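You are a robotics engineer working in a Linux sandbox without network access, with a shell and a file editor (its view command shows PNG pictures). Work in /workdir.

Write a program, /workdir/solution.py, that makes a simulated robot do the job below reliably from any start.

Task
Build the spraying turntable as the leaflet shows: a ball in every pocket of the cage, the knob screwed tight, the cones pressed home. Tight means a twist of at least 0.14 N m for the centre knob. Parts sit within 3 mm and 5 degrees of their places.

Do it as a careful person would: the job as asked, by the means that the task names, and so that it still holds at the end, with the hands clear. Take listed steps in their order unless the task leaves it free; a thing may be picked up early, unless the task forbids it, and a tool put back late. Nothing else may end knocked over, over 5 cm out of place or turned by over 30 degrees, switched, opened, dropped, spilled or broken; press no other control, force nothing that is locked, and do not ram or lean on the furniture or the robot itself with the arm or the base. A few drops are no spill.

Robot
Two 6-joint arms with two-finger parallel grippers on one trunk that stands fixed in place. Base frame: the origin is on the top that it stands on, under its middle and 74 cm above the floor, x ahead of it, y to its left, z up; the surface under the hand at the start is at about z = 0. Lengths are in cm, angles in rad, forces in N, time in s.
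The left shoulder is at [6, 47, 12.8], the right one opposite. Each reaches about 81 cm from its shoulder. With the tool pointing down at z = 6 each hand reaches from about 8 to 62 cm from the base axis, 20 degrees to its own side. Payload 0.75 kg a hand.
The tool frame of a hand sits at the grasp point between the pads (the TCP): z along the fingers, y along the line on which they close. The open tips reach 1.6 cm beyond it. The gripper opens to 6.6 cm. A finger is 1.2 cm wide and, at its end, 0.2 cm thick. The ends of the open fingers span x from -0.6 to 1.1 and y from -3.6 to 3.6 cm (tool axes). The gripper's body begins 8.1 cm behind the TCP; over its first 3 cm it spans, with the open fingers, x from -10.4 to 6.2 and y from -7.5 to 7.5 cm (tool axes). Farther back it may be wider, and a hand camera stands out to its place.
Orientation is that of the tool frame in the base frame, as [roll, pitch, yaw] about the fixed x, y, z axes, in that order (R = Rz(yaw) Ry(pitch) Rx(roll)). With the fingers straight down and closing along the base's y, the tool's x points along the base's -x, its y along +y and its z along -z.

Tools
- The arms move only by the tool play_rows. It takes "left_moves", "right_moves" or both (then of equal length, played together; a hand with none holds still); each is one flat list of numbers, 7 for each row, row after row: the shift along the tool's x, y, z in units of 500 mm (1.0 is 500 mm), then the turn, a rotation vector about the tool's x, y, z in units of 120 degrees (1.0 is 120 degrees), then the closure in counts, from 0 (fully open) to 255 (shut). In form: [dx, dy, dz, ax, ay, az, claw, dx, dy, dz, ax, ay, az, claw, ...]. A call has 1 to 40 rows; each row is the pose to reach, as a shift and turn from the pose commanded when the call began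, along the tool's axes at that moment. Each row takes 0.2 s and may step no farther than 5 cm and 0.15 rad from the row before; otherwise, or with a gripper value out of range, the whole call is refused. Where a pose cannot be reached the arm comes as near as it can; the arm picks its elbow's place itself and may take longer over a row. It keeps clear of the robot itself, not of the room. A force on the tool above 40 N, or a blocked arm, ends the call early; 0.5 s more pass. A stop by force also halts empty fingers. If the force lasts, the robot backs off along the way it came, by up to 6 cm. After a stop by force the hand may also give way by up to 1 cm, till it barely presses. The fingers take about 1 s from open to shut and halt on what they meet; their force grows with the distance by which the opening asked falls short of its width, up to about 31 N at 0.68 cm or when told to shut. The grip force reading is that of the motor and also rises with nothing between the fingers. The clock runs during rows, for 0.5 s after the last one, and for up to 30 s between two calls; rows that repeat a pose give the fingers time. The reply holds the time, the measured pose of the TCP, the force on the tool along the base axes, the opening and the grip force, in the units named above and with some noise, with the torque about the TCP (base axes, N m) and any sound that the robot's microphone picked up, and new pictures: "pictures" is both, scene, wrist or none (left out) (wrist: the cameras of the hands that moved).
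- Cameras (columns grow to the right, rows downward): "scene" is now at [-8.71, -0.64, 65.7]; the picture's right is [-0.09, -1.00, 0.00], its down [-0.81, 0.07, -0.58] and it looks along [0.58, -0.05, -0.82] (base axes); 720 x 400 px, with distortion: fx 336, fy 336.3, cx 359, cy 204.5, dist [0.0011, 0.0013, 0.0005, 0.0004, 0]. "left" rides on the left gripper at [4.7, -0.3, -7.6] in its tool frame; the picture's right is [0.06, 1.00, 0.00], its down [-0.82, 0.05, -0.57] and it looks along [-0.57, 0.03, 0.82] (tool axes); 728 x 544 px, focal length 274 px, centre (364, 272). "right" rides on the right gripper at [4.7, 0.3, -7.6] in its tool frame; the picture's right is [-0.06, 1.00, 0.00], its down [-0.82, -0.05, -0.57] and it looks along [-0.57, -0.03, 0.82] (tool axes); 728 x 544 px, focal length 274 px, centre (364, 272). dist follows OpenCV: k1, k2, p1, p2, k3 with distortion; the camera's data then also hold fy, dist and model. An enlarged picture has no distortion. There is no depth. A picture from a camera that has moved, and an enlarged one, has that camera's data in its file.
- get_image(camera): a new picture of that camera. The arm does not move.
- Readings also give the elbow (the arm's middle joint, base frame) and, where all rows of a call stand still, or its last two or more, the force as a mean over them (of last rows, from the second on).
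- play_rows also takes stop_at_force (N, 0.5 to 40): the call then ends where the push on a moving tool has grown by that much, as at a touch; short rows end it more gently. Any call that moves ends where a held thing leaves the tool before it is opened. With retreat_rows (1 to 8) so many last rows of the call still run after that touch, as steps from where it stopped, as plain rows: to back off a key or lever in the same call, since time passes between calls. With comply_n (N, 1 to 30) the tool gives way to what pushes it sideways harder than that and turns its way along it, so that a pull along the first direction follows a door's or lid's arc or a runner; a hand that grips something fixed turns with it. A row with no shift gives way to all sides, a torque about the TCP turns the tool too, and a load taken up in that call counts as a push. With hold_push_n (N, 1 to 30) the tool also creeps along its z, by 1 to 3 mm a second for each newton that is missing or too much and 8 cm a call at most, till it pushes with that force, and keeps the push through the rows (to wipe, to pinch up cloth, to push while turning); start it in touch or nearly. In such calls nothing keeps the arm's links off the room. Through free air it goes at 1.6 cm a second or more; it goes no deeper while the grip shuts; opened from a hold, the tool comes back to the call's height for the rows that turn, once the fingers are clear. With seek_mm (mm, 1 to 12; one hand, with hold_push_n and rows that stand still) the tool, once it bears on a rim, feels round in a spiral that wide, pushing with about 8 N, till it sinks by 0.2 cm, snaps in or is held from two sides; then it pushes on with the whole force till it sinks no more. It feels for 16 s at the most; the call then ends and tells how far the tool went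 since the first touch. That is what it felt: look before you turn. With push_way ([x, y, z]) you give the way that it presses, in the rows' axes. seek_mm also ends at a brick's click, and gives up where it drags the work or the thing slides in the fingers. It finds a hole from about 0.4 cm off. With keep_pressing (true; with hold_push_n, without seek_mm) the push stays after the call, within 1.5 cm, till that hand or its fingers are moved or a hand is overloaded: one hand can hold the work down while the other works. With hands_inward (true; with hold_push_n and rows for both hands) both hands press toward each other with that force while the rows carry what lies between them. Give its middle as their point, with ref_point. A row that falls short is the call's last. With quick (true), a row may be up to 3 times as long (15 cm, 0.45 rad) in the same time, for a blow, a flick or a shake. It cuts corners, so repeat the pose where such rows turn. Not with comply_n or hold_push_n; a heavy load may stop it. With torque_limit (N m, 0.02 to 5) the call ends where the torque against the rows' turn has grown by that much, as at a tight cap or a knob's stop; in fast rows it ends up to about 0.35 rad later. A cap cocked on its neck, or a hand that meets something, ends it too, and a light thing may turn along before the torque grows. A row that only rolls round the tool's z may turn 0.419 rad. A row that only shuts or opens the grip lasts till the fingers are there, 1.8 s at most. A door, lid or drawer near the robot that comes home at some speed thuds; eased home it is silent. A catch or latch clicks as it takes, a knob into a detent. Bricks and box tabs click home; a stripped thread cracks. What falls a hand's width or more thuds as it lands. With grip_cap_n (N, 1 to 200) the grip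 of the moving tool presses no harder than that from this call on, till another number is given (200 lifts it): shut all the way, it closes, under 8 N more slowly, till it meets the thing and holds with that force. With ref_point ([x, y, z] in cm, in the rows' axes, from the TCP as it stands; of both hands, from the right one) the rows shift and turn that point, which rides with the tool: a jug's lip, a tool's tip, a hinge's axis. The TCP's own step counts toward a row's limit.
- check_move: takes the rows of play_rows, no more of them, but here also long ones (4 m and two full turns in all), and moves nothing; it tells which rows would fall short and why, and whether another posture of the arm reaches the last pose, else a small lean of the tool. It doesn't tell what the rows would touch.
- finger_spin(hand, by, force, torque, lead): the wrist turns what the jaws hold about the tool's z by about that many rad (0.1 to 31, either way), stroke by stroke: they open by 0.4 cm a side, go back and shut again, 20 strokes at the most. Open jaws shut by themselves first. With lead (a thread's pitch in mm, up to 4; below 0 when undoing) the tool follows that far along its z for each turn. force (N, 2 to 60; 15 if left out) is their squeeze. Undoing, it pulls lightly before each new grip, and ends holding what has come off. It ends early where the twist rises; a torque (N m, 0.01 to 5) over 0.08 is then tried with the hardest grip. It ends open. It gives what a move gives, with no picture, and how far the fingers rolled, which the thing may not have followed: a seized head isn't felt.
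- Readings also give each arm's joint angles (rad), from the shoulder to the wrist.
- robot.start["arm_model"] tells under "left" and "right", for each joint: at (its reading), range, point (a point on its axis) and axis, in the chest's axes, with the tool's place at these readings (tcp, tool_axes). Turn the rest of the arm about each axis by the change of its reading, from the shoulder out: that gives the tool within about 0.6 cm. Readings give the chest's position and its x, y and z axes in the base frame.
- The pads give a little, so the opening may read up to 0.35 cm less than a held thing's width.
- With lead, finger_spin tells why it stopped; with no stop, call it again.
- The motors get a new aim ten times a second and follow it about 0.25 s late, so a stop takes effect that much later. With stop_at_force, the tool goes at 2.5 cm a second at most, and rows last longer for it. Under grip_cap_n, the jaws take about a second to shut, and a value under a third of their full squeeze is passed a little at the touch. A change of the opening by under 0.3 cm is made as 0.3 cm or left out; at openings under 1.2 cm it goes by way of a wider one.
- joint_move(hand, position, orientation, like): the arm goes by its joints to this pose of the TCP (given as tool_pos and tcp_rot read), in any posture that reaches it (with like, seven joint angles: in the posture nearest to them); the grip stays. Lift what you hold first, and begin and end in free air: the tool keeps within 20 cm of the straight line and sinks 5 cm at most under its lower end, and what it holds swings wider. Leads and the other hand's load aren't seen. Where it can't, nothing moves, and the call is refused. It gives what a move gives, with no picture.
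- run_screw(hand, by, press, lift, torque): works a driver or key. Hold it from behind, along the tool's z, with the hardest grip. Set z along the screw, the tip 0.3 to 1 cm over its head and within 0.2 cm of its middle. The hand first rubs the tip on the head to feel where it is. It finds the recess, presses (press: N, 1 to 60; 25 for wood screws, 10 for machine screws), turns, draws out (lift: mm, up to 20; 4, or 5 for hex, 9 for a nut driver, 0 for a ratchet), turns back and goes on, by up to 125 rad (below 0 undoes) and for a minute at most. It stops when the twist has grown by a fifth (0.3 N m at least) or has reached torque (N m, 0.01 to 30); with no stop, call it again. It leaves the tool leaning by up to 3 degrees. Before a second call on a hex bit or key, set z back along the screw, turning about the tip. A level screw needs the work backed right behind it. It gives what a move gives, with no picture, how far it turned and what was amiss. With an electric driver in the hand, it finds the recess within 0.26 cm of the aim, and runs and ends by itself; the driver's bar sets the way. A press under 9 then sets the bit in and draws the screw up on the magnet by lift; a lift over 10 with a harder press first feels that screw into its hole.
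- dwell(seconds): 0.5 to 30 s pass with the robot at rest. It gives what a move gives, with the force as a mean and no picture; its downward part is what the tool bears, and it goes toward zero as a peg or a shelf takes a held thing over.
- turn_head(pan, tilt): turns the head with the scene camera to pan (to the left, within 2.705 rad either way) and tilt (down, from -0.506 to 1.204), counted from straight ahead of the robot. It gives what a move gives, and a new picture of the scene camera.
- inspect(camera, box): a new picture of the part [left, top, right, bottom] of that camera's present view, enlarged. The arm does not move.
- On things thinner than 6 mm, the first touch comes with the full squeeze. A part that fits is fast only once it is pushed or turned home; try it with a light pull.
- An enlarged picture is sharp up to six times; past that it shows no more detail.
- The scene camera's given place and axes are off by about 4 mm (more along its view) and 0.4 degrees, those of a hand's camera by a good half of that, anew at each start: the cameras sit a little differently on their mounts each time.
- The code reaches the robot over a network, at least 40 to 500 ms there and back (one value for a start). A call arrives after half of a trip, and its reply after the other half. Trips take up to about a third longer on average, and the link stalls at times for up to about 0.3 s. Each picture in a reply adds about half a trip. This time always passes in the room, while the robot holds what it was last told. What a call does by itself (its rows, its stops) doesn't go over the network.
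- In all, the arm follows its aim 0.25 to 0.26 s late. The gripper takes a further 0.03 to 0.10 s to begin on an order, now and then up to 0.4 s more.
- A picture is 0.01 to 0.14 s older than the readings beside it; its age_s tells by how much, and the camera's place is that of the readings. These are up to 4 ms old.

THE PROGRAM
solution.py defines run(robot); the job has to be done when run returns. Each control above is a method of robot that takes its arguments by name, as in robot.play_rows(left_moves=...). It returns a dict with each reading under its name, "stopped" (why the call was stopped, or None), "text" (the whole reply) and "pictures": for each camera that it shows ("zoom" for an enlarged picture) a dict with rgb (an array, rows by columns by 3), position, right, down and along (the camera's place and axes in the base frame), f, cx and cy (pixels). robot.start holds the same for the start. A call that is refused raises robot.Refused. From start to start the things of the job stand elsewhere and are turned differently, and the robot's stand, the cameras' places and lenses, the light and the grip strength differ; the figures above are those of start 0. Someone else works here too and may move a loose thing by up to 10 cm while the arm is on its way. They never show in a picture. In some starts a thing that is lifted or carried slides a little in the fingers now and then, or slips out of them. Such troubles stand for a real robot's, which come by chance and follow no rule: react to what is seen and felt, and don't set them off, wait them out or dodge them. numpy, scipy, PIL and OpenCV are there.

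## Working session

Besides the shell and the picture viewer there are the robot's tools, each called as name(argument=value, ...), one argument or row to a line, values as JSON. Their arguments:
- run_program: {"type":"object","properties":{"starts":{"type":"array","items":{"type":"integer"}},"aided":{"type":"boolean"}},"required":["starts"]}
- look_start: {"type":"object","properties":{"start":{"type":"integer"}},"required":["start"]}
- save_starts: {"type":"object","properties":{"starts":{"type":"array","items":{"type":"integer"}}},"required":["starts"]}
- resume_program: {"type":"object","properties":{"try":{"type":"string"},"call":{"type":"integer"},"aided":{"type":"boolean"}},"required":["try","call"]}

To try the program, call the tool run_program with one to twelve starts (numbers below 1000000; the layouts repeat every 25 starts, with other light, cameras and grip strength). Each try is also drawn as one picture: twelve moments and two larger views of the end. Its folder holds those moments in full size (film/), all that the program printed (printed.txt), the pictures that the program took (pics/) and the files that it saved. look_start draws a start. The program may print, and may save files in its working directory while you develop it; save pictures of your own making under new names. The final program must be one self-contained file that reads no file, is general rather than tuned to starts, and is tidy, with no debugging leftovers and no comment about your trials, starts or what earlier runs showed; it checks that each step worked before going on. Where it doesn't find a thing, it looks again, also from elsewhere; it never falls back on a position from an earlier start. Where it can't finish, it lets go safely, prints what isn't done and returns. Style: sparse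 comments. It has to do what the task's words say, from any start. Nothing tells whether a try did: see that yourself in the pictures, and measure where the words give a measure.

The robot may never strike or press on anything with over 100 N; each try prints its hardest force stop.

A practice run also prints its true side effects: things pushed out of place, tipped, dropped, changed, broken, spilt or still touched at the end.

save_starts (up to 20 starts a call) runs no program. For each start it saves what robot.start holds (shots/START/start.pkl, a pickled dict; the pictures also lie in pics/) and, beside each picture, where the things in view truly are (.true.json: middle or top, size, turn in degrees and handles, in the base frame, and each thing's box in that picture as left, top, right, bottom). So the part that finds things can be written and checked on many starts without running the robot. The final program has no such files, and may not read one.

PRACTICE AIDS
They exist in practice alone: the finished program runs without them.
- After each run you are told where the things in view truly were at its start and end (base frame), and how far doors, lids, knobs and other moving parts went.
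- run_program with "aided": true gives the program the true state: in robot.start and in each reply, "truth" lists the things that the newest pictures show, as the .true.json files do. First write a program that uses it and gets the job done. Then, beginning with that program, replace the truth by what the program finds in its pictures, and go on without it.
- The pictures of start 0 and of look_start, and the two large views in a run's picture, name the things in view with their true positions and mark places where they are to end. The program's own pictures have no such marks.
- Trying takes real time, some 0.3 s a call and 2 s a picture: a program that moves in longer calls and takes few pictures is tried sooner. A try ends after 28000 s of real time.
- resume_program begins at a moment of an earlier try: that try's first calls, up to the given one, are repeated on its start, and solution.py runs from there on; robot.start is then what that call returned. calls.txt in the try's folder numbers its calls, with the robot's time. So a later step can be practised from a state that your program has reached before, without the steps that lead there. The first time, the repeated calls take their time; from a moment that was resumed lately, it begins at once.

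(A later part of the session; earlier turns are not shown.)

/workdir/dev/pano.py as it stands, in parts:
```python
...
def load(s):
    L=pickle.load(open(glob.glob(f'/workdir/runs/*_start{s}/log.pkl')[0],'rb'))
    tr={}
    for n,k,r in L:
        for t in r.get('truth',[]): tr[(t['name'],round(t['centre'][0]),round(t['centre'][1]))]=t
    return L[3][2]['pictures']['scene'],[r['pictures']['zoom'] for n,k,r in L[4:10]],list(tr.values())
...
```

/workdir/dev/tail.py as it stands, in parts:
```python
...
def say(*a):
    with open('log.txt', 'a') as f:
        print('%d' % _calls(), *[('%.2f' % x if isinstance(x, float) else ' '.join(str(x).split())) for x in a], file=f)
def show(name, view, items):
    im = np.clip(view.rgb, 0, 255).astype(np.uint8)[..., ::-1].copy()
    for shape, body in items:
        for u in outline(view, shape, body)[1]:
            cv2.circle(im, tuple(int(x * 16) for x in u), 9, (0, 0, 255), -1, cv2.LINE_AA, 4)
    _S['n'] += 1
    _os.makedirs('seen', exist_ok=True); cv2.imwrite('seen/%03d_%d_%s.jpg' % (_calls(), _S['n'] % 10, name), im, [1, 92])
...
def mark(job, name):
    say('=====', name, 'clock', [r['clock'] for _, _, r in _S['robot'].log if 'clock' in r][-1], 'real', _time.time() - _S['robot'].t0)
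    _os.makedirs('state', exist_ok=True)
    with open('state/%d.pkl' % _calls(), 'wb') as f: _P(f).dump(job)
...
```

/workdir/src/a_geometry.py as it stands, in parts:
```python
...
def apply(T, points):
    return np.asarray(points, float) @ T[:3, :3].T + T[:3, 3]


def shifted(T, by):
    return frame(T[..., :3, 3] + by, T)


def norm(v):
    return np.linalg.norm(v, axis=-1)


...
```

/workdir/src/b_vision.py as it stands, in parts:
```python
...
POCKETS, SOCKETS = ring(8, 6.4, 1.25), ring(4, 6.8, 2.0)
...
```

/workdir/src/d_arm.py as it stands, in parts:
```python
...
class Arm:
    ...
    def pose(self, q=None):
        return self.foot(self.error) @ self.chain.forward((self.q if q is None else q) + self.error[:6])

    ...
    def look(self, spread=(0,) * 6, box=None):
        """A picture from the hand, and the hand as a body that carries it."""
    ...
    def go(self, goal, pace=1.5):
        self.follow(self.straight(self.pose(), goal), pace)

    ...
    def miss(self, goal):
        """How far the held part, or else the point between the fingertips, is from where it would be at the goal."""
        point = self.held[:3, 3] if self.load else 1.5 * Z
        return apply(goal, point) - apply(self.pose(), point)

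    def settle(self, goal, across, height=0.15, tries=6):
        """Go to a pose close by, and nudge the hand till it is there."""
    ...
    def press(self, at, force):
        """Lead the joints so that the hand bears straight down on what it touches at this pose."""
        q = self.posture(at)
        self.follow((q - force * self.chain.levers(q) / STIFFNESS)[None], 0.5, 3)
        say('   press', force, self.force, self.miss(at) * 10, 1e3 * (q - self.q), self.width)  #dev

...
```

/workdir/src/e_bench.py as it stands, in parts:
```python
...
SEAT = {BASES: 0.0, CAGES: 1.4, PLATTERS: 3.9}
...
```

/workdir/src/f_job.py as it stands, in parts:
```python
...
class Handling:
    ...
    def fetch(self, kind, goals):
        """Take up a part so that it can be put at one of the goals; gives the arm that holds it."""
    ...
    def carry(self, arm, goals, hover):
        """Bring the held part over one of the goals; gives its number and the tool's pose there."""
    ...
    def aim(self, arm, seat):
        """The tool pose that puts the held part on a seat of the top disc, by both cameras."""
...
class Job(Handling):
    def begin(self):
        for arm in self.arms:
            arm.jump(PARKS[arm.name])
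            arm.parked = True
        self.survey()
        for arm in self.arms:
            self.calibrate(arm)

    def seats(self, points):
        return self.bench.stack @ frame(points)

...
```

```bash
cd /workdir && cat src/e_bench.py
```

```text
from d_arm import *  #dev


# ---------------------------------------------------------------- the bench: what lies where

SPINS = frame(R=about(Z, around(24)))


class Kind:
    """A kind of part: its shape, its width in the grip, and the leans of the hand that can take it."""

    def __init__(self, name, shape, weight, width, middle, depth, leans):
        self.name, self.shape, self.weight, self.width, self.middle = name, shape, weight, width, middle * Z
        self.opening, self.leans = width + 1.8, np.array(sorted({s * a for a in leans for s in (-1, 1)}))
        self.awkward = np.array([leans[abs(a)] for a in self.leans], float)
        inset = np.outer(0.25 * abs(np.sin(self.leans)) * (shape is CONE) - depth, Z)
        self.grips = frame(self.middle, about(Y, self.leans) @ DOWN) @ frame(inset)
        if shape is BALL:
            self.bulk = np.array([[0, 0, 0, BALL.radius]])
        elif shape.solids[0, 3] > 5:
            plate = np.concatenate([ring(int(3 * r) + 1, r, 0.5) for r in np.linspace(0, shape.solids[0, 3] - 0.5, 5)])
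            self.bulk = np.c_[plate, np.full(len(plate), 0.5)]
        else:
            self.bulk = np.array([[0, 0, z, r] for z, r in ((0.5, 0.5), (1.75, 1.3), (3.2, 1), (4.6, 0.5))]
                                 if shape is CONE else [[0, 0, 1.5, 1.6]])

    def blocks(self, T):
        if self.shape is BALL or T[2, 2] < 0.7:
            return [Block(p, (0, 0), r, p[2] + r) for p, r in zip(apply(T, self.bulk[:, :3]), self.bulk[:, 3])]
        return [Block(apply(T, [x, y, z]), (0, 0), (r0 + r1) / 2, apply(T, [x, y, z])[2])
                for x, y, _, r0, z, r1 in self.shape.solids]


BASES = Kind('base', BASE, 10, 1.5, 0, 0, {0: 0})
CAGES = Kind('cage', CAGE, 2, 3.8, 1.7, 1.1, {0: 0, 0.25: 2, 0.5: 5})
PLATTERS = Kind('platter', PLATTER, 4, 3.8, 1.8, 1.0, {0: 0, 0.25: 2, 0.5: 5})
BALLS = Kind('ball', BALL, 0.6, 2.5, 0, 1.05, {0: 0, 0.25: 0.4, 0.5: 1.2, 0.75: 3})
KNOBS = Kind('knob', KNOB, 0.2, 3.15, 1.0, 1.0, {0: 0, 0.3: 50, 0.55: 52})
CONES = Kind('cone', CONE, 0.2, 2.6, 1.75, 1.15, {0: 0, 0.35: 0.3, 0.7: 0.5, 0.9: 0.7, 1.1: 1.5, 1.27: 3, 1.57: 50, 1.9: 50})
SEAT = {BASES: 0.0, CAGES: 1.4, PLATTERS: 3.9}


def levelled(T, z):
    return frame([*T[:2, 3], z], swing(T[:3, 2], Z) @ T[:3, :3])


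class Bench:
    """What the head's camera tells of the room, the loose parts and the turntable as far as it is built."""

    def __init__(self, robot):
        self.robot, self.gains, self.camera = robot, 1.0, None
        self.room, self.clutter, self.loose = [], [], {}
        self.top, self.stack, self.fitted = BASES, None, []
        self.own = [Block((0, 0), (0, 0), 6, 70)]
        for name in ('left', 'right'):
            shoulder = Chain(robot.start, name).shoulder
            self.own += [Block(shoulder, (0, 0), 12.5, 2.5), Block(shoulder, (0, 0), 8.5, 14)]

    def view(self, picture):
        return View(picture, self.camera, self.camera.prior, self.gains)

    def enlarge(self, low, high):
        """An enlargement between two corners, given as directions from the head's camera."""
        wide, size = self.wide, np.array(self.wide['rgb'].shape[1::-1])
        half = size * np.clip(max((high - low) * wide['f'] / size), 1 / 6, 1) / 2
        middle = np.clip((low + high) / 2 * wide['f'] + [wide['cx'], wide['cy']], half, size - half)
        box = np.r_[middle - half, middle + half].round().astype(int).tolist()
        return self.view(self.robot.inspect(camera='scene', box=box)['pictures']['zoom'])

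    def close_up(self, points):
        q = apply(inv(camera_pose(self.wide)), points)
        return self.enlarge((q[:, :2] / q[:, 2:]).min(0), (q[:, :2] / q[:, 2:]).max(0))

    def stack_view(self):
        return self.close_up(self.stack[:3, 3] + np.r_[ring(12, 10.5, -1), ring(12, 8.5, 6)])

    def panorama(self):
        self.wide = self.robot.turn_head(pan=0.0, tilt=0.95)['pictures']['scene']
        if self.camera is None:
            self.camera = Body(frame(self.wide['position']))
            gains = TopView(self.view(self.wide)).gains
            self.gains = gains / gains.mean()
        view, corner, tile = self.view(self.wide), np.array([-0.98, -0.31]), np.array([0.72, 0.4])
        corners = [corner + [0.66 * i, 0.37 * j] for i in range(3) for j in range(2)]
        view.paste([self.enlarge(c, c + tile) for c in corners], corner, np.array([2.04, 0.77]), 1000)
        return view

    def fit_disc(self, view, shape, guess):
        """A disc's pose near a guess, and the share of its edges that agree."""
        height = 1.0 if self.stack is None else 0.0
        T = best_fit([view], shape, [guess], (2, 2, height, 0, 0, 0), (14, 9, 6))[1]
        return best_fit([view], shape, [spin(view, shape, T)], resting_spread(shape, height=height), (5, 4, 3, 2, 2))

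    def find_disc(self, top, kind, z):
        fits = [self.fit_disc(top.view, kind.shape, frame(top.view.at_height(p, z + 1) - Z)) for p in top.discs(kind.shape)]
        share, T = max(fits, key=lambda f: f[0], default=(0, None))
        say('disc', kind.name, share, T[:3, 3] if share else None)  #dev
        return T if share > 0.35 else None

    def survey(self):
        """Find everything anew. The arms have to be out of the way."""
        view = self.panorama()
        top = TopView(view)
        self.room = top.walls()
        top.rule_out(self.room)
        self.room += top.leaflets()
        top.rule_out(self.room[2:])
        waiting = [k for k in (CAGES, PLATTERS) if SEAT[k] > SEAT[self.top]]
        discs = {k: self.find_disc(top, k, SEAT[k] * (k is self.top)) for k in [self.top] + waiting}
        if self.stack is None and all(T is not None for T in discs.values()):
            bodies = {k: Body(levelled(T, 0), resting_spread(k.shape)) for k, T in discs.items()}
            self.camera.spread[:] = np.repeat([0.4, 0.007], 3)
            fit([(view, k.shape, b) for k, b in bodies.items()], (10, 6, 3, 2, 2))
            self.camera.spread[:] = 0
            discs, top = {k: b.T for k, b in bodies.items()}, TopView(view)
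            top.rule_out(self.room)
        elif self.stack is None or discs[self.top] is None:
            raise Setback('the ' + ' and the '.join(k.name for k, T in discs.items() if T is None) + ' cannot be seen')
        self.restack(discs[self.top])
        self.loose = {k: [discs[k]] * (discs[k] is not None) for k in waiting}
        top.rule_out(self.own + self.stack_blocks() + self.loose_blocks())
        self.clutter = top.clutter()
        self.loose.update({kind: self.find_small(top, kind) for kind in (BALLS, KNOBS, CONES)})
        say('survey', self.stack[:3, 3], {k.name: np.array([T[:3, 3] for T in v]) for k, v in self.loose.items()})  #dev
        show('survey', view, [(k.shape, Body(T)) for k, v in self.loose.items() for T in v] + [(self.top.shape, Body(self.stack))])  #dev

    def find_small(self, top, kind):
        if kind is CONES:
            return top.cones([b for b in self.clutter if b.top <= BLOCK_TOP])
        return [self.resting(top.view, kind, T) for T in (top.balls() if kind is BALLS else top.knobs())]

    def resting(self, view, kind, T):
        """A ball's or the knob's pose along the line of sight, on the table or on a board."""
        low = BALL.radius * (kind is BALLS)
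        for board in self.clutter:
            point = view.at_height(T[:3, 3], board.top + 0.92 * low)
            if board.top <= BLOCK_TOP and board.distance(point * [1, 1, 0]) < 0:
                return frame(point)
        return frame(view.at_height(T[:3, 3], low))

    def restack(self, T):
        """Take the top disc's new pose, in the turn nearest to the one it had."""
        options = levelled(T, SEAT[self.top]) @ frame(R=about(Z, around(self.top.shape.symmetry)))
        self.stack = options[0 if self.stack is None else (options[:, :3, 0] @ self.stack[:3, 0]).argmax()]

    def watch(self):
        """Follow the top disc in a close picture."""
        view = self.stack_view()
        share, T = self.fit_disc(view, self.top.shape, self.stack)
        say('watch', share, twist(inv(self.stack) @ T) * np.repeat([10, 57], 3))  #dev
        if share < 0.25:
            raise Setback('the turntable is not where it was')
        self.restack(T)
        return view

    def stack_sight(self, view, body, *blockers):
        return view, self.top.shape, body, [(k.shape, Body(T, parent=body)) for k, T in self.fitted] + list(blockers)

    def stack_blocks(self):
        blocks = BASES.blocks(frame(self.stack[:3, 3] * [1, 1, 0])) + self.top.blocks(self.stack)
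        return blocks + [b for kind, T in self.fitted for b in kind.blocks(self.stack @ T)]

    def loose_blocks(self, but=None):
        return [b for kind, poses in self.loose.items() for T in poses if T is not but for b in kind.blocks(T)]

    def blocks(self, but=None):
        return self.room + self.own + self.clutter + self.stack_blocks() + self.loose_blocks(but)

    def remove(self, kind, part):
        self.loose[kind] = [T for T in self.loose[kind] if T is not part]

    def recognise(self, view, kind, part):
        """The part's pose in a close picture, or None where it is no longer there."""
        if kind is BALLS:
            score, T = slide(view, BALL, part, 1.5)
            share, T = best_fit([view], BALL, [self.resting(view, kind, T)], UPRIGHT, (2.5, 2))
            say('ball seen', score, share, T[:3, 3] - part[:3, 3])  #dev
            return T if score > 0.36 else None
        guesses = [part]
        if kind is CONES:
            middle = apply(part, [0, 0, 2.45])
            rests = [T for T in cone_rests(middle[2] > 2) if T[:3, 2] @ part[:3, 2] > 0.75 or T[2, 2] > 0.9]
            guesses += [shifted(T, (middle - apply(T, [0, 0, 2.45])) * [1, 1, 0]) for T in rests]
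        fits = []
        for guess in guesses:
            T = slide(view, kind.shape, guess, 1.5)[1]
            foot = view.at_height(apply(T, kind.middle), apply(guess, kind.middle)[2])
            carrier = Body(frame(foot), resting_spread(kind.shape, guess, *((0.3, 0.02) if kind in SEAT else (0.12, 0))))
            body = Body(frame(-guess[:3, :3] @ kind.middle, guess), parent=carrier)
            fits.append((fit([(view, kind.shape, body)], (14, 8, 5, 3, 2, 2))[0], body.world()))
        share, T = max(fits, key=lambda f: f[0])
        say(kind.name, 'seen', share, T[:3, 3] - part[:3, 3], T[:3, 2], part[:3, 2])  #dev
        return T if share > 0.42 else None
```

```bash
cd /workdir && cat src/f_job.py
```

```text
from e_bench import *  #dev


# ---------------------------------------------------------------- handling parts

PARKS = {'left': frame([36, 50, 32], DOWN), 'right': frame([36, -45, 34], DOWN)}
FIT_PLAN = 14.0
STUD, STROKE, TWIST = 7.55, 2.55, 0.24


def standoff(tool):
    return shifted(tool, 2.5 * Z - 3 * tool[..., :3, 2])


class Handling:
    """Calibrating the arms, choosing grips, and taking parts up and setting them down."""

    def __init__(self, robot):
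        self.robot, self.bench = robot, Bench(robot)
        self.arms = [Arm(robot, name) for name in PARKS]

    def travel(self, arm, goal, but=None):
        for other in self.arms:
            if other is not arm:
                self.park(other)
        opening = FULL_WIDTH * (1 - arm.claw / 255) if arm.load is None else arm.load.width
        arm.travel(arm.route(goal, self.bench.blocks(but), opening))

    def park(self, arm):
        if not arm.parked:
            arm.travel(arm.route(PARKS[arm.name], self.bench.blocks(), arm.width))
            arm.parked = True

    def survey(self):
        for arm in self.arms:
            self.park(arm)
        self.bench.survey()

    def calibrate(self, arm):
        """Look at the discs from the postures that tell most about the errors of the arm's readings."""
        bench = self.bench
        discs = [(bench.top.shape, Body(bench.stack))] + [(k.shape, Body(T)) for k in SEAT for T in bench.loose.get(k, [])]
        discs.sort(key=lambda d: norm(d[1].T[:3, 3] - arm.chain.shoulder))
        leans = turn([[0, 0, 0], [0, 0.6, 0], [0, -0.6, 0], [0.55, 0, 0], [-0.55, 0, 0]]) @ DOWN
        tools = np.concatenate([frame(body.T[:3, 3] + 2 * Z, SPINS[::2, None, :3, :3] @ leans).reshape(-1, 4, 4)
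                                for _, body in discs[:2]]) @ frame([-0.5, 0, -12.5])
        q = arm.posture(tools)
        cost = arm.cost(q, FULL_WIDTH, bench.blocks())
        for nudge in (*ring(4, 2.5), -3 * Z):
            cost += arm.cost(arm.posture(shifted(tools, nudge)), FULL_WIDTH, bench.blocks()) / 3
        tools, q, cost = tools[cost < 4], q[cost < 4], cost[cost < 4]
        for _ in range(12):
            if len(arm.sightings) >= 7:
                return
            J = arm.camera_model(q)[1] / np.repeat([0.06, 0.003], 3)[:, None]
            news = np.linalg.slogdet(np.eye(6) + J @ arm.error_cov @ np.swapaxes(J, 1, 2))[1]
            k = (news - cost - 0.7 * abs(q - arm.q).max(1)).argmax()
            cost[k] = np.inf
            self.travel(arm, tools[k])
            if not arm.sightings:
                gains = TopView(arm.look()[0]).gains
                arm.gains = arm.gains * gains / gains.mean()
            view, hand = arm.look((1.5, 1.5, 1.5, 0.1, 0.1, 0.1))
            near = [(view, shape, body) for shape, body in discs if norm(body.T[:3, 3] - hand.T[:3, 3]) < 25]
            near.sort(key=lambda s: norm(s[2].T[:3, 3] - apply(hand.T, 12 * Z)))
            J = arm.camera_model(arm.q[None])[1][0]
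            doubt = np.sqrt(np.diag(J @ arm.error_cov @ J.T)[3:5].max())
            tries, steps = [], (0, -0.07, 0.07) if doubt > 0.02 else (0,)
            for guess in [hand.prior @ frame(R=turn([a, b, 0])) for a in steps for b in steps]:
                hand.T = guess
                fit(near[:1], (20, 14, 9, 5))
                tries.append((fit(near, (5, 3, 2))[0], hand.T, hand.cov))
            share, hand.T, hand.cov = max(tries, key=lambda t: t[0])
            say('calibrate', arm.name, share, doubt, twist(inv(hand.prior) @ hand.T) * np.repeat([10, 57], 3), arm.gains)  #dev
            show('cal', view, [s[1:] for s in near])  #dev
            if share > 0.35:
                arm.learn(hand)
        raise Setback(f'the {arm.name} hand does not see the discs where the head does')

    # Choosing.

    def placings(self, arm, kind, held, goals, blocks):
        """Tool poses that put a held part at one of the goals, in any turn; their costs and their goals."""
        helds = frame(held[:3, 3], inv(kind.grips)) if kind is BALLS else held[None]
        tools = goals[:, None, None] @ SPINS[:, None] @ inv(helds)
        which = np.broadcast_to(np.arange(len(goals))[:, None, None], tools.shape[:3]).ravel()
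        awkward = np.broadcast_to(kind.awkward * 2 if kind is BALLS else 0, tools.shape[:3]).ravel()
        tools = tools.reshape(-1, 4, 4)
        cost = awkward + arm.cost(arm.posture(tools), kind.width + 1, blocks)
        return tools, cost + 0.5 * arm.cost(arm.posture(shifted(tools, 5 * Z)), kind.width + 1, blocks), which

    def onward(self, arm, kind, goals):
        """For each lean of the grip, the cost of putting the part at a goal."""
        blocks = self.bench.blocks()
        if kind is BALLS:
            return kind.awkward + self.placings(arm, kind, inv(kind.grips[0]), goals, blocks)[1].min()
        return np.array([awkward + self.placings(arm, kind, inv(grip), goals, blocks)[1].min() if awkward < 50 else np.inf
                         for grip, awkward in zip(kind.grips, kind.awkward)])

    def takings(self, arm, kind, part):
        """Grips on a part by turn and lean, and their costs."""
        grips, blocks = SPINS[:, None] @ kind.grips, self.bench.blocks(part)
        tools = part @ grips.reshape(-1, 4, 4)
        q = arm.posture(tools)
        cost = arm.cost(q, kind.opening, blocks) + 0.25 * np.nan_to_num(abs(q[:, 3:] - arm.q[3:]).max(1))
        ok = cost < 60
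        cost[ok] += 0.5 * arm.cost(arm.posture(standoff(tools[ok])), kind.opening, blocks)
        return grips, cost.reshape(grips.shape[:2])

    def direct_plan(self, kind, parts, onward):
        plans = []
        for arm, then in onward.items():
            for part in parts if then.min() < 100 else ():
                grips, cost = self.takings(arm, kind, part)
                k = np.unravel_index((cost + then).argmin(), cost.shape)
                plans.append(((cost + then)[k] + 0.5 * arm.parked, arm, part, grips[k], None))
        return min(plans, key=lambda p: p[0], default=(np.inf,))

    def free_places(self, kind, part=None):
        """Poses on bare table, well clear of everything, the ones that both arms reach first."""
        grid = np.stack(np.meshgrid(np.arange(16, 52, 2.0), np.arange(-40, 41, 2.0), 0), -1).reshape(-1, 3)
        room = np.min([b.distance(grid) for b in self.bench.blocks(part)], 0) - norm(kind.bulk[:, :2]).max()
        reach = np.max([norm(grid - arm.chain.shoulder) for arm in self.arms], 0)
        score, places = np.minimum(room, 8) - 0.35 * np.maximum(reach - 54, 0) - 50 * (room < 3), []
        for _ in range(3):
            places.append(grid[score.argmax()])
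            score[norm(grid - places[-1]) < 10] = -np.inf
        if kind is not CONES:
            return frame(np.array(places) + BALL.radius * Z * (kind is BALLS))
        return np.array([frame(p + 1.3 * Z) @ spin @ frame([-2.2, 0, 0], about(Y, np.pi / 2)) for p in places for spin in SPINS[::2]])

    def relay_plan(self, kind, parts, onward):
        """A plan that first lays a part where, and how, it can be taken for its goal."""
        plans = []
        for part in parts:
            places = self.free_places(kind, part)
            later = np.array([self.direct_plan(kind, [T], onward)[0] for T in places])
            best = later.argsort()[:4]
            for arm in self.arms:
                grips, cost = self.takings(arm, kind, part)
                cost = cost + kind.awkward % 50 * (kind is not CONES)
                for k in zip(*np.unravel_index(cost.argsort(None)[:8], cost.shape)):
                    _, down, which = self.placings(arm, kind, inv(grips[k]), shifted(places[best], 0.1 * Z), self.bench.blocks(part))
                    total = down + later[best][which]
                    plans.append((cost[k] + total.min(), arm, part, grips[k], places[best][which[total.argmin()]]))
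            if min(p[0] for p in plans) < FIT_PLAN:
                break
        return min(plans, key=lambda p: p[0])

    def plan(self, kind, goals):
        parts = self.bench.loose[kind]
        onward = {arm: self.onward(arm, kind, goals) for arm in self.arms}
        plan = self.direct_plan(kind, parts, onward)
        if plan[0] > FIT_PLAN:
            relay = self.relay_plan(kind, parts, onward)
            say('relay', plan[0], relay[0])  #dev
            plan = relay if relay[0] + 4 < plan[0] else plan
        if plan[0] > 45:
            raise Setback(f'no hand can get at the {kind.name}')
        say('plan', kind.name, plan[0], plan[1].name, plan[2][:3, 3], 'lean', np.arccos(-plan[3][2, 2]), plan[4] is not None and plan[4][:3, 3])  #dev
        return plan[1:]

    # Taking and setting down.

    def fetch(self, kind, goals):
        """Take up a part so that it can be put at one of the goals; gives the arm that holds it."""
        for _ in range(5):
            if not self.bench.loose.get(kind):
                raise Setback(f'no loose {kind.name} is to be seen')
            arm, part, grip, relay = self.plan(kind, goals)
            if self.take(arm, kind, part, grip):
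                if relay is None:
                    return arm
                self.set_down(arm, relay[None])
        raise Setback(f'the {kind.name} could not be brought over')

    def take(self, arm, kind, part, grip):
        """False where the part lies otherwise than planned for."""
        bench = self.bench
        arm.set_opening(kind.opening)
        self.travel(arm, standoff(part @ grip))
        view, _ = arm.look()
        seen = bench.recognise(view, kind, part)
        show('take', view, [(kind.shape, Body(part if seen is None else seen))])  #dev
        if seen is None:
            raise Setback(f'the {kind.name} is not where it was')
        bench.remove(kind, part)
        if seen[:3, 2] @ part[:3, 2] < 0.96 or norm(seen[:3, 3] - part[:3, 3]) > 1.6:
            bench.loose[kind].append(seen)
            return False
        tool = seen @ grip
        arm.go(shifted(tool, 1.2 * Z))
        arm.trim += 0.7 * (arm.posture(shifted(tool, 1.2 * Z)) - arm.q)
        arm.go(tool, 0.8)
        arm.settle(tool, 0.17, 0.17, 3)
        held = inv(arm.pose()) @ seen
        arm.grip(0)
        say('grip', arm.width, held[:3, 3])  #dev
        middle = apply(held, kind.middle) * [1, 0, 1]
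        arm.load, arm.held = kind, frame(middle, swing(held[:3, 2], unit(held[:3, 2] * [1, 0, 1])) @ held[:3, :3]) @ frame(-kind.middle)
        self.check_hold(arm)
        arm.go(shifted(arm.pose(), 3.5 * Z), 1.2)
        self.check_hold(arm)
        return True

    def check_hold(self, arm):
        if not -0.6 < arm.width - arm.load.width < 0.3:
            name, arm.load = arm.load.name, None
            raise Setback(f'the {name} is not in the fingers')

    def carry(self, arm, goals, hover):
        """Bring the held part over one of the goals; gives its number and the tool's pose there."""
        kind, blocks = arm.load, self.bench.blocks()
        tools, cost, which = self.placings(arm, kind, arm.held, goals, blocks)
        k = np.argmin(cost + 0.4 * np.nan_to_num(abs(arm.posture(tools) - arm.q).max(1)))
        say('carry', cost[k], which[k], tools[k][:3, 2])  #dev
        if cost[k] > 45:
            raise Setback(f'the {kind.name} cannot be brought to its place in this grip')
        self.travel(arm, shifted(tools[k], hover * Z))
        self.check_hold(arm)
        return which[k], tools[k]

    def let_go(self, arm, rise):
        width, arm.load = arm.load.width, None
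        arm.grip(width + 1.1)
        arm.go(shifted(arm.pose(), rise * Z), 1.5)

    def set_down(self, arm, places):
        kind = arm.load
        k, tool = self.carry(arm, places, 1.5)
        arm.go(shifted(tool, 0.05 * Z), 0.6)
        arm.settle(tool, 0.5, 0.1, 2)
        self.let_go(arm, 4.5)
        self.bench.loose[kind].append(places[k])

    def slide_down(self, arm, tool):
        for height in np.r_[np.arange(-arm.miss(tool)[2] - 1.1, 0.3, -1.1), -0.1, -0.4]:
            arm.go(shifted(tool, height * Z), 0.7)
            left = -arm.miss(tool)[2]
            say('   slide', height, arm.miss(tool) * 10)  #dev
            if left < 0.15:
                return
            arm.correct(shifted(tool, left * Z), 0.4)
        if left > 0.5:
            raise Setback(f'the {arm.load.name} does not slide down the post')

    def aim(self, arm, seat):
        """The tool pose that puts the held part on a seat of the top disc, by both cameras."""
        bench, kind = self.bench, arm.load
        wide = bench.stack_view()
        near, hand = arm.look((0.15, 0.15, 0.15, 0.005, 0.005, 0.005))
        stack = Body(bench.stack, (0.5, 0.5, 0.05, 0.003, 0.003, 0.2 * (bench.top is not BASES)))
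        grip = Body(frame(apply(arm.held, kind.middle)), (0.25, 0.08, 0.25) + (0.015, 0.07, 0.015), hand)
        part = Body(frame(-arm.held[:3, :3] @ kind.middle, arm.held), (0, 0, 0, 0, 0, 0.05 * (kind in SEAT)), grip)
        sights = [bench.stack_sight(view, stack, (kind.shape, part)) for view in (near, wide)]
        sights += [(view, kind.shape, part) for view in ((near,) if kind is BALLS else (near, wide))]
        shares = fit(sights, (9, 6, 4, 3, 2, 2))
        say('aim', np.array(shares), 'hand', twist(inv(hand.prior) @ hand.T) * np.repeat([10, 57], 3), 'stack', twist(inv(stack.prior) @ stack.T) * np.repeat([10, 57], 3), 'grip', twist(inv(grip.prior) @ grip.T) * np.repeat([10, 57], 3))  #dev
        for view in (near, wide): show('aim', view, [(bench.top.shape, stack), (kind.shape, part)])  #dev
        if max(shares[:2]) < 0.25:
            raise Setback('the turntable is not where it was')
        bench.restack(stack.T)
        arm.held = grip.T @ part.T
        goal, now = hand.prior @ inv(hand.T) @ stack.T @ frame(seat), hand.prior @ arm.held
        upright = np.eye(3) if kind is BALLS else swing(now[:3, 2], goal[:3, 2])
        return frame(goal[:3, 3], upright @ now[:3, :3]) @ inv(arm.held)


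# ---------------------------------------------------------------- the leaflet's steps

class Job(Handling):

    def begin(self):
        for arm in self.arms:
            arm.jump(PARKS[arm.name])
            arm.parked = True
        self.survey()
        for arm in self.arms:
            self.calibrate(arm)

    def seats(self, points):
        return self.bench.stack @ frame(points)

    def fit_disc(self, kind):
        bench = self.bench
        seat, hover = (SEAT[kind] - SEAT[bench.top]) * Z, 8.5 - SEAT[kind]
        arm = self.fetch(kind, self.seats(seat[None]))
        _, tool = self.carry(arm, self.seats(seat[None]), hover + 1.5)
        for _ in range(4):
            arm.settle(shifted(tool, hover * Z), 0.15, 0.3, 3)
            tool = self.aim(arm, seat)
            arm.settle(shifted(tool, hover * Z), 0.15, 0.3, 3)
            if arm.enter(shifted(tool, (6.7 - SEAT[kind]) * Z), 0.7):
                break
        else:
            raise Setback(f'the {kind.name} does not go over the post')
        self.slide_down(arm, tool)
        pose = arm.pose() @ arm.held
        self.let_go(arm, 9.5 - SEAT[kind] - 1.2)
        bench.top, bench.stack, bench.fitted = kind, levelled(pose, SEAT[kind]), []

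    def fit_ball(self):
        bench = self.bench
        free = np.array([p for p in POCKETS if all(norm(p - T[:3, 3]) > 1 for _, T in bench.fitted)])
        seats = free + 0.45 * Z
        arm = self.fetch(BALLS, self.seats(seats))
        k, _ = self.carry(arm, self.seats(seats), 1.6)
        tool = self.aim(arm, seats[k])
        arm.go(shifted(tool, 0.7 * Z), 0.8)
        arm.settle(shifted(tool, 0.7 * Z), 0.15, 0.3, 3)
        arm.go(tool, 0.5)
        say('ball down', arm.miss(tool) * 10)  #dev
        self.let_go(arm, 5)
        bench.fitted.append((BALLS, frame(free[k])))

    def start_knob(self):
        """Set the knob on the stud and turn it till a light pull no longer lifts it."""
        seat = (STUD - SEAT[PLATTERS]) * Z
        arm = self.fetch(KNOBS, self.seats(seat[None]))
        self.carry(arm, self.seats(seat[None]), 1.8)
        for _ in range(4):
            arm.roll(-STROKE)
            tool = self.aim(arm, seat)
            arm.settle(shifted(tool, 0.8 * Z), 0.2, 0.3, 2)
            arm.enter(tool, 0.2)
            arm.roll(STROKE, 0.3)
            low = arm.pose()
            arm.trim = np.zeros(6)
            arm.press(low, -5)
            if arm.miss(low)[2] > -0.35:
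                arm.press(low, 0)
                arm.load = None
                arm.grip(KNOBS.opening)
                self.bench.fitted.append((KNOBS, frame(seat)))
                return arm
            arm.go(shifted(low, 1.8 * Z))
        raise Setback('the knob does not take the thread')

    def tighten(self, arm):
        """Strokes of the wrist till the twist rises, then small turns till it is well past what is asked."""
        running = []
        for _ in range(14):
            arm.roll(-STROKE)
            self.bench.watch()
            upright = swing(arm.pose()[:3, 2], -Z) @ arm.pose()[:3, :3]
            arm.settle(frame([*self.bench.stack[:2, 3], 9.05], upright), 0.12, 0.2, 5)
            arm.grip(0)
            if abs(arm.width - KNOBS.width) > 0.4:
                raise Setback('the knob is not between the fingers')
            while arm.command[5] < STROKE - 0.01:
                if arm.roll(STROKE, 0.25, torque_limit=0.1):
                    running.append(arm.torque())
                    say('running', running[-1], arm.pose()[:3, 3])  #dev
                    break
                arm.go(arm.pose())
                twists = [-1]
                for _ in range(12):
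                    arm.roll(arm.command[5] + 0.04)
                    twists.append(arm.torque())
                    say('twist', arm.q[5], twists[-1])  #dev
                    if np.mean(twists[-2:]) > TWIST + np.clip(np.median(running or 0), 0, 0.1):
                        arm.roll(arm.command[5] - 0.03)
                        arm.grip(KNOBS.opening)
                        arm.go(shifted(arm.pose(), 5 * Z))
                        return
            arm.grip(KNOBS.opening)
        raise Setback('the knob does not get tight')


def run(robot):
    job = Job(robot)
    job.begin()
    mark(job, 'cage')  #dev
    job.fit_disc(CAGES)
    for _ in range(8):
        mark(job, 'ball')  #dev
        job.fit_ball()
    mark(job, 'platter')  #dev
    job.fit_disc(PLATTERS)
    job.survey()
    mark(job, 'knob')  #dev
```

```bash
cd /workdir && cat dev/x1.py; cat dev/build.py; ls dev; cat dev/tail*.py 2>/dev/null; cat dev/lg.sh; ls runs | tail -8
```

```text
def peck(arm,mouth,depth):
    q=arm.posture(mouth); dip=np.eye(6)[1]/-arm.chain.levers(q)[1]
    hover=arm.pose(q-0.35*dip)
    ok=arm.settle(hover,0.05,0.17,8)
    say('hover',ok,arm.miss(mouth)*10)
    start=arm.command+FRICTION*(1-arm.way)*np.eye(6)[1]; arm.way[1]=1; gap=-arm.miss(mouth)[2]
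    for sunk in np.arange(0.1,1.3,0.25):
        arm.play(np.array([arm.command,start+(gap+sunk)*dip]),0.5,2)
        say('  peck',sunk,arm.miss(mouth)*10,arm.force)
        if arm.miss(mouth)[2]>depth: return True
    arm.play(np.array([arm.command,start-2*FRICTION*np.eye(6)[1]]),0.5,0); arm.way[1]=-1
    return False
def _trial(robot):
    job=_load('/workdir/runs/021_start3/state/352.pkl'); b=job.bench; arm=job.arms[1]; k=3
    for _ in range(5):
        tool=job.aim(arm,SOCKETS[k])
        if peck(arm,tool,0.25): break
    mark(job,'in')
    v,_=arm.look(box=[270,110,460,252]); show('z',v,[])
    for f in (4,8,12,16,20):
        at=shifted(tool,-arm.miss(tool)[2]*Z); arm.press(at,f); say('depth',arm.miss(tool)*10)
    v,_=arm.look(box=[270,110,460,252]); show('z',v,[])
import sys,glob,re
mode=sys.argv[1]
lines=[l for f in sorted(glob.glob('/workdir/src/[a-z]_*.py')) for l in open(f).read().splitlines(True)]
lines=[l for l in lines if not re.match(r'from [a-z]_\w+ import',l)]
if mode=='final':
    s=''.join(l for l in lines if not l.rstrip().endswith('#dev'))
    s=re.sub(r'\n{4,}','\n\n\n',s).rstrip()+'\n'
else:
    s=''.join(lines)+open('/workdir/dev/tail.py').read()
    if len(sys.argv)>2: s+=open(sys.argv[2]).read()
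compile(s,'solution.py','exec'); open('/workdir/solution.py','w').write(s)
__pycache__
an1.py
an10.py
an2.py
an3.py
an4.py
an5.py
an6.py
an7.py
an8.py
an9.py
build.py
cmds.py
ed.py
guard.py
join.py
kin.py
lg.sh
lib0.py
m1.png
m2.png
m3.png
m4.png
mont.py
pano.py
poses.pkl
replay.py
shapes.py
t_ball.py
t_find.py
t_ortho.py
tail.py
vis.py
x1.py

# ---- development hooks
import sys as _sys, pickle as _pickle, time as _time, traceback as _tb, os as _os, io as _io
_sys.path.insert(0, '/workdir/dev')
from guard import Guard as _Guard
np.set_printoptions(suppress=True, precision=2, linewidth=250)
_S = {'n': 0, 'robot': None, 'base': 0}
def _calls(): return _S['base'] + len(_S['robot'].log) - 1 if _S['robot'] else 0
def say(*a):
    with open('log.txt', 'a') as f:
        print('%d' % _calls(), *[('%.2f' % x if isinstance(x, float) else ' '.join(str(x).split())) for x in a], file=f)
def show(name, view, items):
    im = np.clip(view.rgb, 0, 255).astype(np.uint8)[..., ::-1].copy()
    for shape, body in items:
        for u in outline(view, shape, body)[1]:
            cv2.circle(im, tuple(int(x * 16) for x in u), 9, (0, 0, 255), -1, cv2.LINE_AA, 4)
    _S['n'] += 1
    _os.makedirs('seen', exist_ok=True); cv2.imwrite('seen/%03d_%d_%s.jpg' % (_calls(), _S['n'] % 10, name), im, [1, 92])
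_KINDS = {k: v for k, v in globals().items() if isinstance(v, (Kind, Shape, Sphere))}
class _P(_pickle.Pickler):
    def persistent_id(s, o):
        if o is _S['robot']: return 'robot'
        if isinstance(o, type) and o.__module__ == __name__: return 'class ' + o.__name__
        for k, v in _KINDS.items():
            if o is v: return k
class _U(_pickle.Unpickler):
    def persistent_load(s, k): return _S['robot'] if k == 'robot' else globals()[k.split()[-1]]
def mark(job, name):
    say('=====', name, 'clock', [r['clock'] for _, _, r in _S['robot'].log if 'clock' in r][-1], 'real', _time.time() - _S['robot'].t0)
    _os.makedirs('state', exist_ok=True)
    with open('state/%d.pkl' % _calls(), 'wb') as f: _P(f).dump(job)
def _load(path):
    _S['base'] = int(_os.path.basename(path)[:-4])
    return _U(open(path, 'rb')).load()
_run = run
def run(robot):
    robot = _S['robot'] = _Guard(robot, total=3000, idle=120)
    try:
        if '_trial' in globals(): _trial(robot)
        else: _run(robot)
    except Exception:
        say(_tb.format_exc()); print(_tb.format_exc()[-900:])
    finally:
        say('end real', _time.time() - robot.t0)
        _pickle.dump([(n, k, {a: ({c: {x: y for x, y in p.items() if x != 'rgb'} for c, p in b.items()} if a == 'pictures' else b) for a, b in r.items()}) for n, k, r in robot.log], open('log.pkl', 'wb'))
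#!/bin/bash
# usage: lg.sh run [from_call] [egrep -v pattern]
awk -v a=${2:-0} '$1>=a' /workdir/runs/$1*/log.txt | grep -vE "${3:-route|learn|calibrate}" | sed -e 's/  */ /g' -e 's/\[ /[/g' -e 's/ \]/]/g' | cut -c1-${W:-170}
016_start3
017_start3
018_start3
019_start3
020_start3
021_start3
022_start3
023_start3
```

```bash
cd /workdir && ls shots | head -30; python3 -c "
import json,glob
f=sorted(glob.glob('shots/3/pics/*scene*.true.json'))[0]
d=json.load(open(f))
print(type(d))
for t in (d if isinstance(d,list) else d.get('things',d)):
    s=json.dumps(t)
    if 'cone' in s or 'platter' in s: print(s[:420])
"; cat dev/guard.py; W=220 dev/lg.sh 023 352 | tail -60
```

```text
0
1
10
11
12
13
14
15
16
17
18
19
2
20
21
22
23
24
3
4
5
6
7
8
9
<class 'dict'>
{"name": "turntable platter", "centre": [22.8, -30.2, 1.4], "size": [19.6, 19.6, 2.7], "yaw": -95.0, "tilt": 0, "foot_top_z": [0.0, 2.7], "box": [414, 224, 485, 287]}
{"name": "paint cone", "centre": [41.6, -23.5, 1.3], "size": [2.6, 2.6, 5.3], "yaw": -120.0, "tilt": 90, "foot_top_z": [0.0, 2.6], "box": [402, 197, 418, 206]}
{"name": "paint cone", "centre": [40.0, -31.5, 1.3], "size": [2.6, 2.6, 5.3], "yaw": -145.0, "tilt": 90, "foot_top_z": [0.0, 2.6], "box": [428, 198, 442, 209]}
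{"name": "paint cone", "centre": [55.3, -26.2, 1.3], "size": [2.6, 2.6, 5.3], "yaw": 72.0, "tilt": 90, "foot_top_z": [0.0, 2.6], "box": [400, 169, 415, 176]}
{"name": "paint cone", "centre": [65.1, -32.2, 1.1], "size": [2.6, 2.6, 5.3], "yaw": -91.0, "tilt": 112, "foot_top_z": [-1.1, 3.4], "box": [410, 151, 423, 157]}
import os, sys, threading, time, traceback, pickle
class Guard:
    """Development wrapper: logs the calls and kills the try if it hangs."""
    def __init__(s, robot, total=2400, idle=120):
        s.robot, s.start, s.Refused = robot, robot.start, robot.Refused
        s.t0 = s.last = time.time(); s.busy = False; s.log = [('start', {}, robot.start)]
        main = threading.current_thread().ident
        def watch():
            while True:
                time.sleep(2)
                now = time.time()
                if now - s.t0 > total or (not s.busy and now - s.last > idle):
                    print('WATCHDOG', ''.join(traceback.format_stack(sys._current_frames()[main])[-6:]), flush=True)
                    s.save(); os._exit(3)
        threading.Thread(target=watch, daemon=True).start()
    def save(s):
        pickle.dump(s.log, open('log.pkl', 'wb'))
    def __getattr__(s, name):
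        def call(**k):
            s.busy = True
            try: r = getattr(s.robot, name)(**k)
            finally: s.busy = False; s.last = time.time()
            s.log.append((name, k, r)); return r
        return call
359 peck 0.10 [0.35 0.31 0.53] [0.3 -8.2 2.4]
360 peck 0.35 [0.14 -0.21 0.51] [-0.4 -1.8 4.8]
361 peck 0.60 [-0.3 -0.02 0.46] [-0.5 -6.4 7.2]
362 peck 0.85 [-0.56 -0.31 0.74] [-1.8 -8.2 8.4]
363 peck 1.10 [-1.01 -0.08 0.66] [-1.6 -9.1 11.9]
366 aim [0.47 0.55 0.75 0.] hand [-0.33 -0.09 -0.18 -0.05 -0.09 -0.03] stack [0.12 0.29 0.22 -0.05 -0.01 0.01] grip [-0.12 0.03 0.21 -0. -0.17 0.01]
367 settle [0.13 -0.87 -1.52] [-0.16 3.45 1.98 -1.32 1.21 0.88]
368 settle [0.06 -0.48 1.15] [0.16 -2.54 1.87 -1.47 1.78 -0.34]
368 hover True [0.01 -1.03 -2.31]
369 peck 0.10 [-0.09 -0.48 0.25] [-0.5 1.2 2.7]
370 peck 0.35 [-1.11 0.09 0.61] [0.8 -0.5 5.2]
371 peck 0.60 [-1.85 -0.11 0.55] [-0.7 -2.2 6.8]
372 peck 0.85 [-3. 0.2 0.77] [-0.6 -0.3 8.7]
373 peck 1.10 [-3.14 0.32 0.79] [-1.2 -1.4 12.1]
376 aim [0.56 0.55 0.74 0.] hand [-0.24 -0.07 -0.78 -0.07 -0.04 0.05] stack [-0.28 -0.13 0.18 -0.06 -0.02 1.43] grip [0.02 0.03 -0.03 0. 0.17 -0.01]
377 settle [-0.43 -0.61 -0.23] [0.87 -1.71 4.42 -0.51 -1.04 2.09]
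378 settle [-0.53 -0.39 -0.13] [1.07 -1.51 2.57 0.33 0.21 1.9]
379 settle [0.55 -0.6 -0.24] [-1.53 0.01 0.35 0.59 0.51 2.42]
380 settle [0.66 0.09 -0.64] [-1.66 3.06 -4.22 1.25 1.82 0.07]
381 settle [-0.88 0.54 -0.82] [2.29 2.35 -2.65 0.48 2.81 -2.81]
382 settle [-0.88 1.58 0.84] [2.38 -2.28 -3.65 0.59 0.26 -3.93]
383 settle [0.5 1. 1.43] [-0.86 -1.03 -1.74 -1.13 -2.95 0.42]
384 settle [0.5 0.76 1.23] [-0.95 -3.61 0.17 -1.08 -3.44 4.17]
384 hover False [0.44 0.21 -2.22]
385 peck 0.10 [0.15 -0.67 -1.14] [-1.3 -6. 1.5]
386 peck 0.35 [0.05 -0.66 0.51] [-1.5 -9.1 4.7]
387 peck 0.60 [0.01 -0.77 0.5] [-0.5 -5.9 5.2]
388 peck 0.85 [-1.2 -0.95 0.42] [-0.1 -4.3 7.4]
389 peck 1.10 [-1.6 -0.85 0.38] [-1.3 -5.5 10.]
392 aim [0.58 0.55 0.74 0.] hand [-0.52 -0.02 -0.64 -0.04 -0.07 0.07] stack [0. -0.32 0.21 -0.06 -0.01 0.68] grip [-0.01 -0.03 0.03 0.06 -0.11 -0.15]
393 settle [0.03 -2.59 -2.7] [-1.67 -1.43 11.09 2.21 -5.51 2.17]
394 settle [0.68 -1.17 -1.67] [-1.51 3.21 2.87 -2.04 -0.24 -3.66]
395 settle [0.7 -0.75 -0.78] [-1.43 1.76 1.69 -2.02 -0. -1.96]
396 settle [-0.17 -0.05 -0.79] [0.6 1.54 -1.45 -0.04 2.77 -0.24]
396 hover True [-0.23 -0.61 -4.25]
397 peck 0.10 [-1.07 -0.16 0.35] [-0.1 -2.1 5.1]
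398 peck 0.35 [-1.62 0.13 0.4] [-0.6 2.3 5.7]
399 peck 0.60 [-2.21 0.35 0.24] [-1.2 -1.2 8.8]
400 peck 0.85 [-2.55 0.44 0.29] [-0.8 -2.3 10.]
401 peck 1.10 [-2.99 0.68 0.29] [-1.3 -3.5 13.6]
404 aim [0.55 0.56 0.75 0.] hand [-0.24 0.19 -0.56 -0.07 -0.04 0.05] stack [0.2 -0.18 0.19 -0.04 -0.03 1.14] grip [-0.03 0.02 0.01 0.01 0.14 -0.02]
405 settle [-0.22 -0.29 -1.06] [-0.35 -1.41 3.58 2.1 -4.76 4.36]
405 hover True [-0.28 -0.85 -4.51]
406 peck 0.10 [-1.12 -0.21 0.45] [-0.1 2.9 4.4]
407 peck 0.35 [-1.32 -0.29 0.45] [-1. 1.3 7.4]
408 peck 0.60 [-2.34 -0.48 0.76] [-1. 1.9 9.8]
409 peck 0.85 [-2.88 -0.28 0.78] [-0.6 -3.6 11.9]
410 peck 1.10 [-3.21 -0.15 0.83] [-1.8 -5.2 15.1]
411 ===== in clock 575.70 real 164.03
413 press 4 [-0.4 -5.2 6.2] [-0.01 0.75 4.74] [0.98 -5.61 -5.91 -0.39 8.63 -1.03] 2.46
413 depth [-0.01 0.75 0.49]
414 press 8 [-2.4 -6.2 17.1] [-1.68 0.79 0.43] [3.12 0.72 -5.8 6.89 4.78 4.43] 2.46
414 depth [-1.68 0.79 0.92]
415 press 12 [-4.4 -6.9 24.4] [-2.01 0.73 0.02] [4.17 1.55 -4.4 5.84 5.32 10.98] 2.46
415 depth [-2.01 0.73 0.93]
416 press 16 [-0.7 -0.3 17.3] [-2.92 0.1 11.65] [9.73 -12.27 -9.96 0.21 34.65 4.7] 2.44
416 depth [-2.92 0.1 12.58]
417 press 20 [-5.3 -11.1 35.] [-3.73 0.22 0.14] [10.05 9.48 -9.07 3.42 22.1 10.55] 2.44
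417 depth [-3.73 0.22 12.71]
418 end real 191.43
```

```bash
cd /workdir && python3 -c "
import json,glob
for s in range(25):
    th={}
    f=sorted(glob.glob('shots/%d/pics/*scene*.true.json'%s))[0]
    d=json.load(open(f)); L=d['things']
    c=[(t['centre'][0],t['centre'][1],t['centre'][2],t['tilt']) for t in L if 'cone' in t['name']]
    p=[t['centre'][:2] for t in L if 'platter' in t['name']]; b=[t['centre'][:2] for t in L if 'base' in t['name']]
    print(s,'base',b,'pl',p,' '.join('(%.0f,%.0f,%.1f,%d)'%x for x in c))
print(sorted({t['name'] for s in range(25) for t in json.load(open(sorted(glob.glob('shots/%d/pics/*scene*.true.json'%s))[0]))['things']}))
"
```

```text
0 base [] pl [[25.8, -29.8]] (54,-30,1.3,90) (30,-46,1.3,90) (40,-10,1.3,90) (54,-39,1.1,112)
1 base [[32.0, -11.0]] pl [[27.9, -47.5]] (44,0,1.3,90) (51,-3,1.3,90) (45,-22,1.3,90) (49,-53,1.1,112)
2 base [[32.0, -11.0]] pl [[28.0, -47.2]] (47,-24,3.3,0) (16,-20,1.3,90) (49,-7,1.3,90)
3 base [[32.0, -1.0]] pl [[22.8, -30.2]] (42,-24,1.3,90) (40,-32,1.3,90) (55,-26,1.3,90) (65,-32,1.1,112)
4 base [] pl [[27.1, -49.4]] (44,-27,1.3,90) (41,-19,1.3,90) (52,-41,1.3,90) (20,-30,1.1,112)
5 base [[32.0, -1.0]] pl [[25.7, -25.8]] (46,-3,1.3,90) (42,-30,1.3,90) (54,-31,1.3,90) (58,-41,1.1,112)
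6 base [[32.0, -1.0]] pl [[32.3, -23.2]] (61,-28,1.3,90) (50,4,1.3,90) (53,-31,1.1,112)
7 base [[32.0, -1.0]] pl [[30.4, -30.6]] (48,-11,1.3,90) (50,-22,3.3,0) (54,-44,1.3,90)
8 base [[32.0, -1.0]] pl [[27.1, -29.0]] (46,-6,1.3,90) (47,-29,3.3,0) (46,-34,3.3,0) (56,-36,1.3,90)
9 base [[32.0, -1.0]] pl [[20.3, -28.3]] (40,-30,1.3,90) (47,-9,1.3,90) (62,-37,1.3,90) (63,-29,1.1,112)
10 base [[32.0, -1.0]] pl [[19.7, -23.7]] (36,-25,1.3,90) (47,-20,3.3,0) (37,-46,1.3,90) (56,-28,1.3,90)
11 base [] pl [[19.8, -27.3]] (48,-8,1.3,90) (56,-31,1.3,90) (48,-0,1.3,90) (38,-33,1.1,112)
12 base [[27.0, -1.0]] pl [[25.0, -37.5]] (43,-12,1.3,90) (44,-6,1.3,90) (62,-29,1.1,112) (33,-16,1.1,112)
13 base [[32.0, -1.0]] pl [[23.9, -30.7]] (41,-21,1.3,90) (61,-30,1.3,90) (40,-34,1.3,90) (56,-37,1.1,112)
14 base [[32.0, -11.0]] pl [[27.5, -43.4]] (55,-41,1.3,90) (22,-27,1.3,90) (48,-12,1.1,112) (44,-54,1.1,112)
15 base [[32.0, -1.0]] pl [[23.9, -29.2]] (44,-20,3.3,0) (48,-3,1.3,90) (55,-24,1.3,90) (66,-33,1.3,90) (45,-27,0.8,0)
16 base [[32.0, -11.0]] pl [[31.7, -36.6]] (56,-36,1.3,90) (51,-21,1.3,90)
17 base [[32.0, -1.0]] pl [[22.3, -25.9]] (46,-4,1.3,90) (48,2,1.3,90) (41,-44,1.3,90) (40,-32,1.1,112)
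18 base [[32.0, -11.0]] pl [[28.3, -48.9]] (49,-2,1.3,90) (62,-48,1.3,90) (42,-30,1.3,90) (46,-56,1.1,112)
19 base [[32.0, -1.0]] pl [[20.1, -28.1]] (65,-35,1.3,90) (40,-30,1.3,90) (44,-41,1.3,90) (55,-31,1.1,112)
20 base [[32.0, -1.0]] pl [[18.6, -26.3]] (39,-27,1.3,90) (41,-20,1.3,90)
21 base [[32.0, -21.0]] pl [[33.5, -52.7]] (48,-22,1.3,90) (48,-28,1.3,90) (38,-68,1.3,90) (58,-57,1.1,112)
22 base [[32.0, -1.0]] pl [[20.5, -24.9]] (37,-24,1.3,90) (47,2,1.3,90) (56,-28,1.1,112)
23 base [[32.0, -1.0]] pl [[24.3, -34.1]] (49,1,1.3,90) (58,-28,1.3,90) (46,-41,1.1,112)
24 base [[32.0, -1.0]] pl [[25.3, -35.1]] (48,-11,1.3,90) (42,-24,3.3,0) (17,-7,1.3,90) (63,-28,1.3,90)
['ball board', 'ball cage', 'centre knob', 'cone block', 'copper knob', 'paint cone', 'steel ball', 'turntable base', 'turntable leaflet', 'turntable platter']
```

```bash
cd /workdir && cp dev/x1.py dev/x_peck.py && cat > dev/x1.py <<'EOF'
def tr(robot,arm,tag=''):
    r=robot.get_image(camera=arm.name); p=arm.pose()[:3,3]
    L=r['truth']['things'] if isinstance(r['truth'],dict) else r['truth']
    c=min([t for t in L if 'cone' in t['name'] and 'block' not in t['name']],key=lambda t:norm(np.array(t['centre'])-p))
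    pl=[t for t in L if 'platter' in t['name']]
    say('   TRUTH',tag,c['centre'],c['tilt'],c['foot_top_z'],pl and (pl[0]['centre'],pl[0]['yaw'],pl[0]['tilt']),'est',apply(arm.pose()@arm.held,[0,0,2.65]))
def _trial(robot):
    job=Job(robot); job.begin(); b=job.bench
    SEAT[PLATTERS]=0.0; b.top=PLATTERS; b.stack=b.loose[PLATTERS][0]; b.loose[PLATTERS]=[]
    b.loose[CONES]=[T for T in b.loose[CONES] if T[2,2]>0.9]
    arm=job.fetch(CONES,job.seats(SOCKETS))
    k,_=job.carry(arm,job.seats(SOCKETS),1.2)
    mark(job,'over %d'%k)
    tool=job.aim(arm,SOCKETS[k]); arm.settle(shifted(tool,0.5*Z),0.06,0.2)
    tool=job.aim(arm,SOCKETS[k]); arm.settle(shifted(tool,0.4*Z),0.05,0.2)
    tr(robot,arm,'hover')
    arm.go(shifted(tool,-0.1*Z),0.5); say('touch',arm.miss(tool)*10,arm.force); tr(robot,arm)
    arm.trim=np.zeros(6)
    for f in (2,4,6,9,12,15,18,22,26,30):
        at=shifted(tool,-arm.miss(tool)[2]*Z); arm.press(at,f); say('depth',arm.miss(tool)*10); tr(robot,arm)
        v,_=arm.look(box=[270,110,460,252]); show('z',v,[])
EOF
python3 dev/build.py dev dev/x1.py
```

```text
(no output)
```

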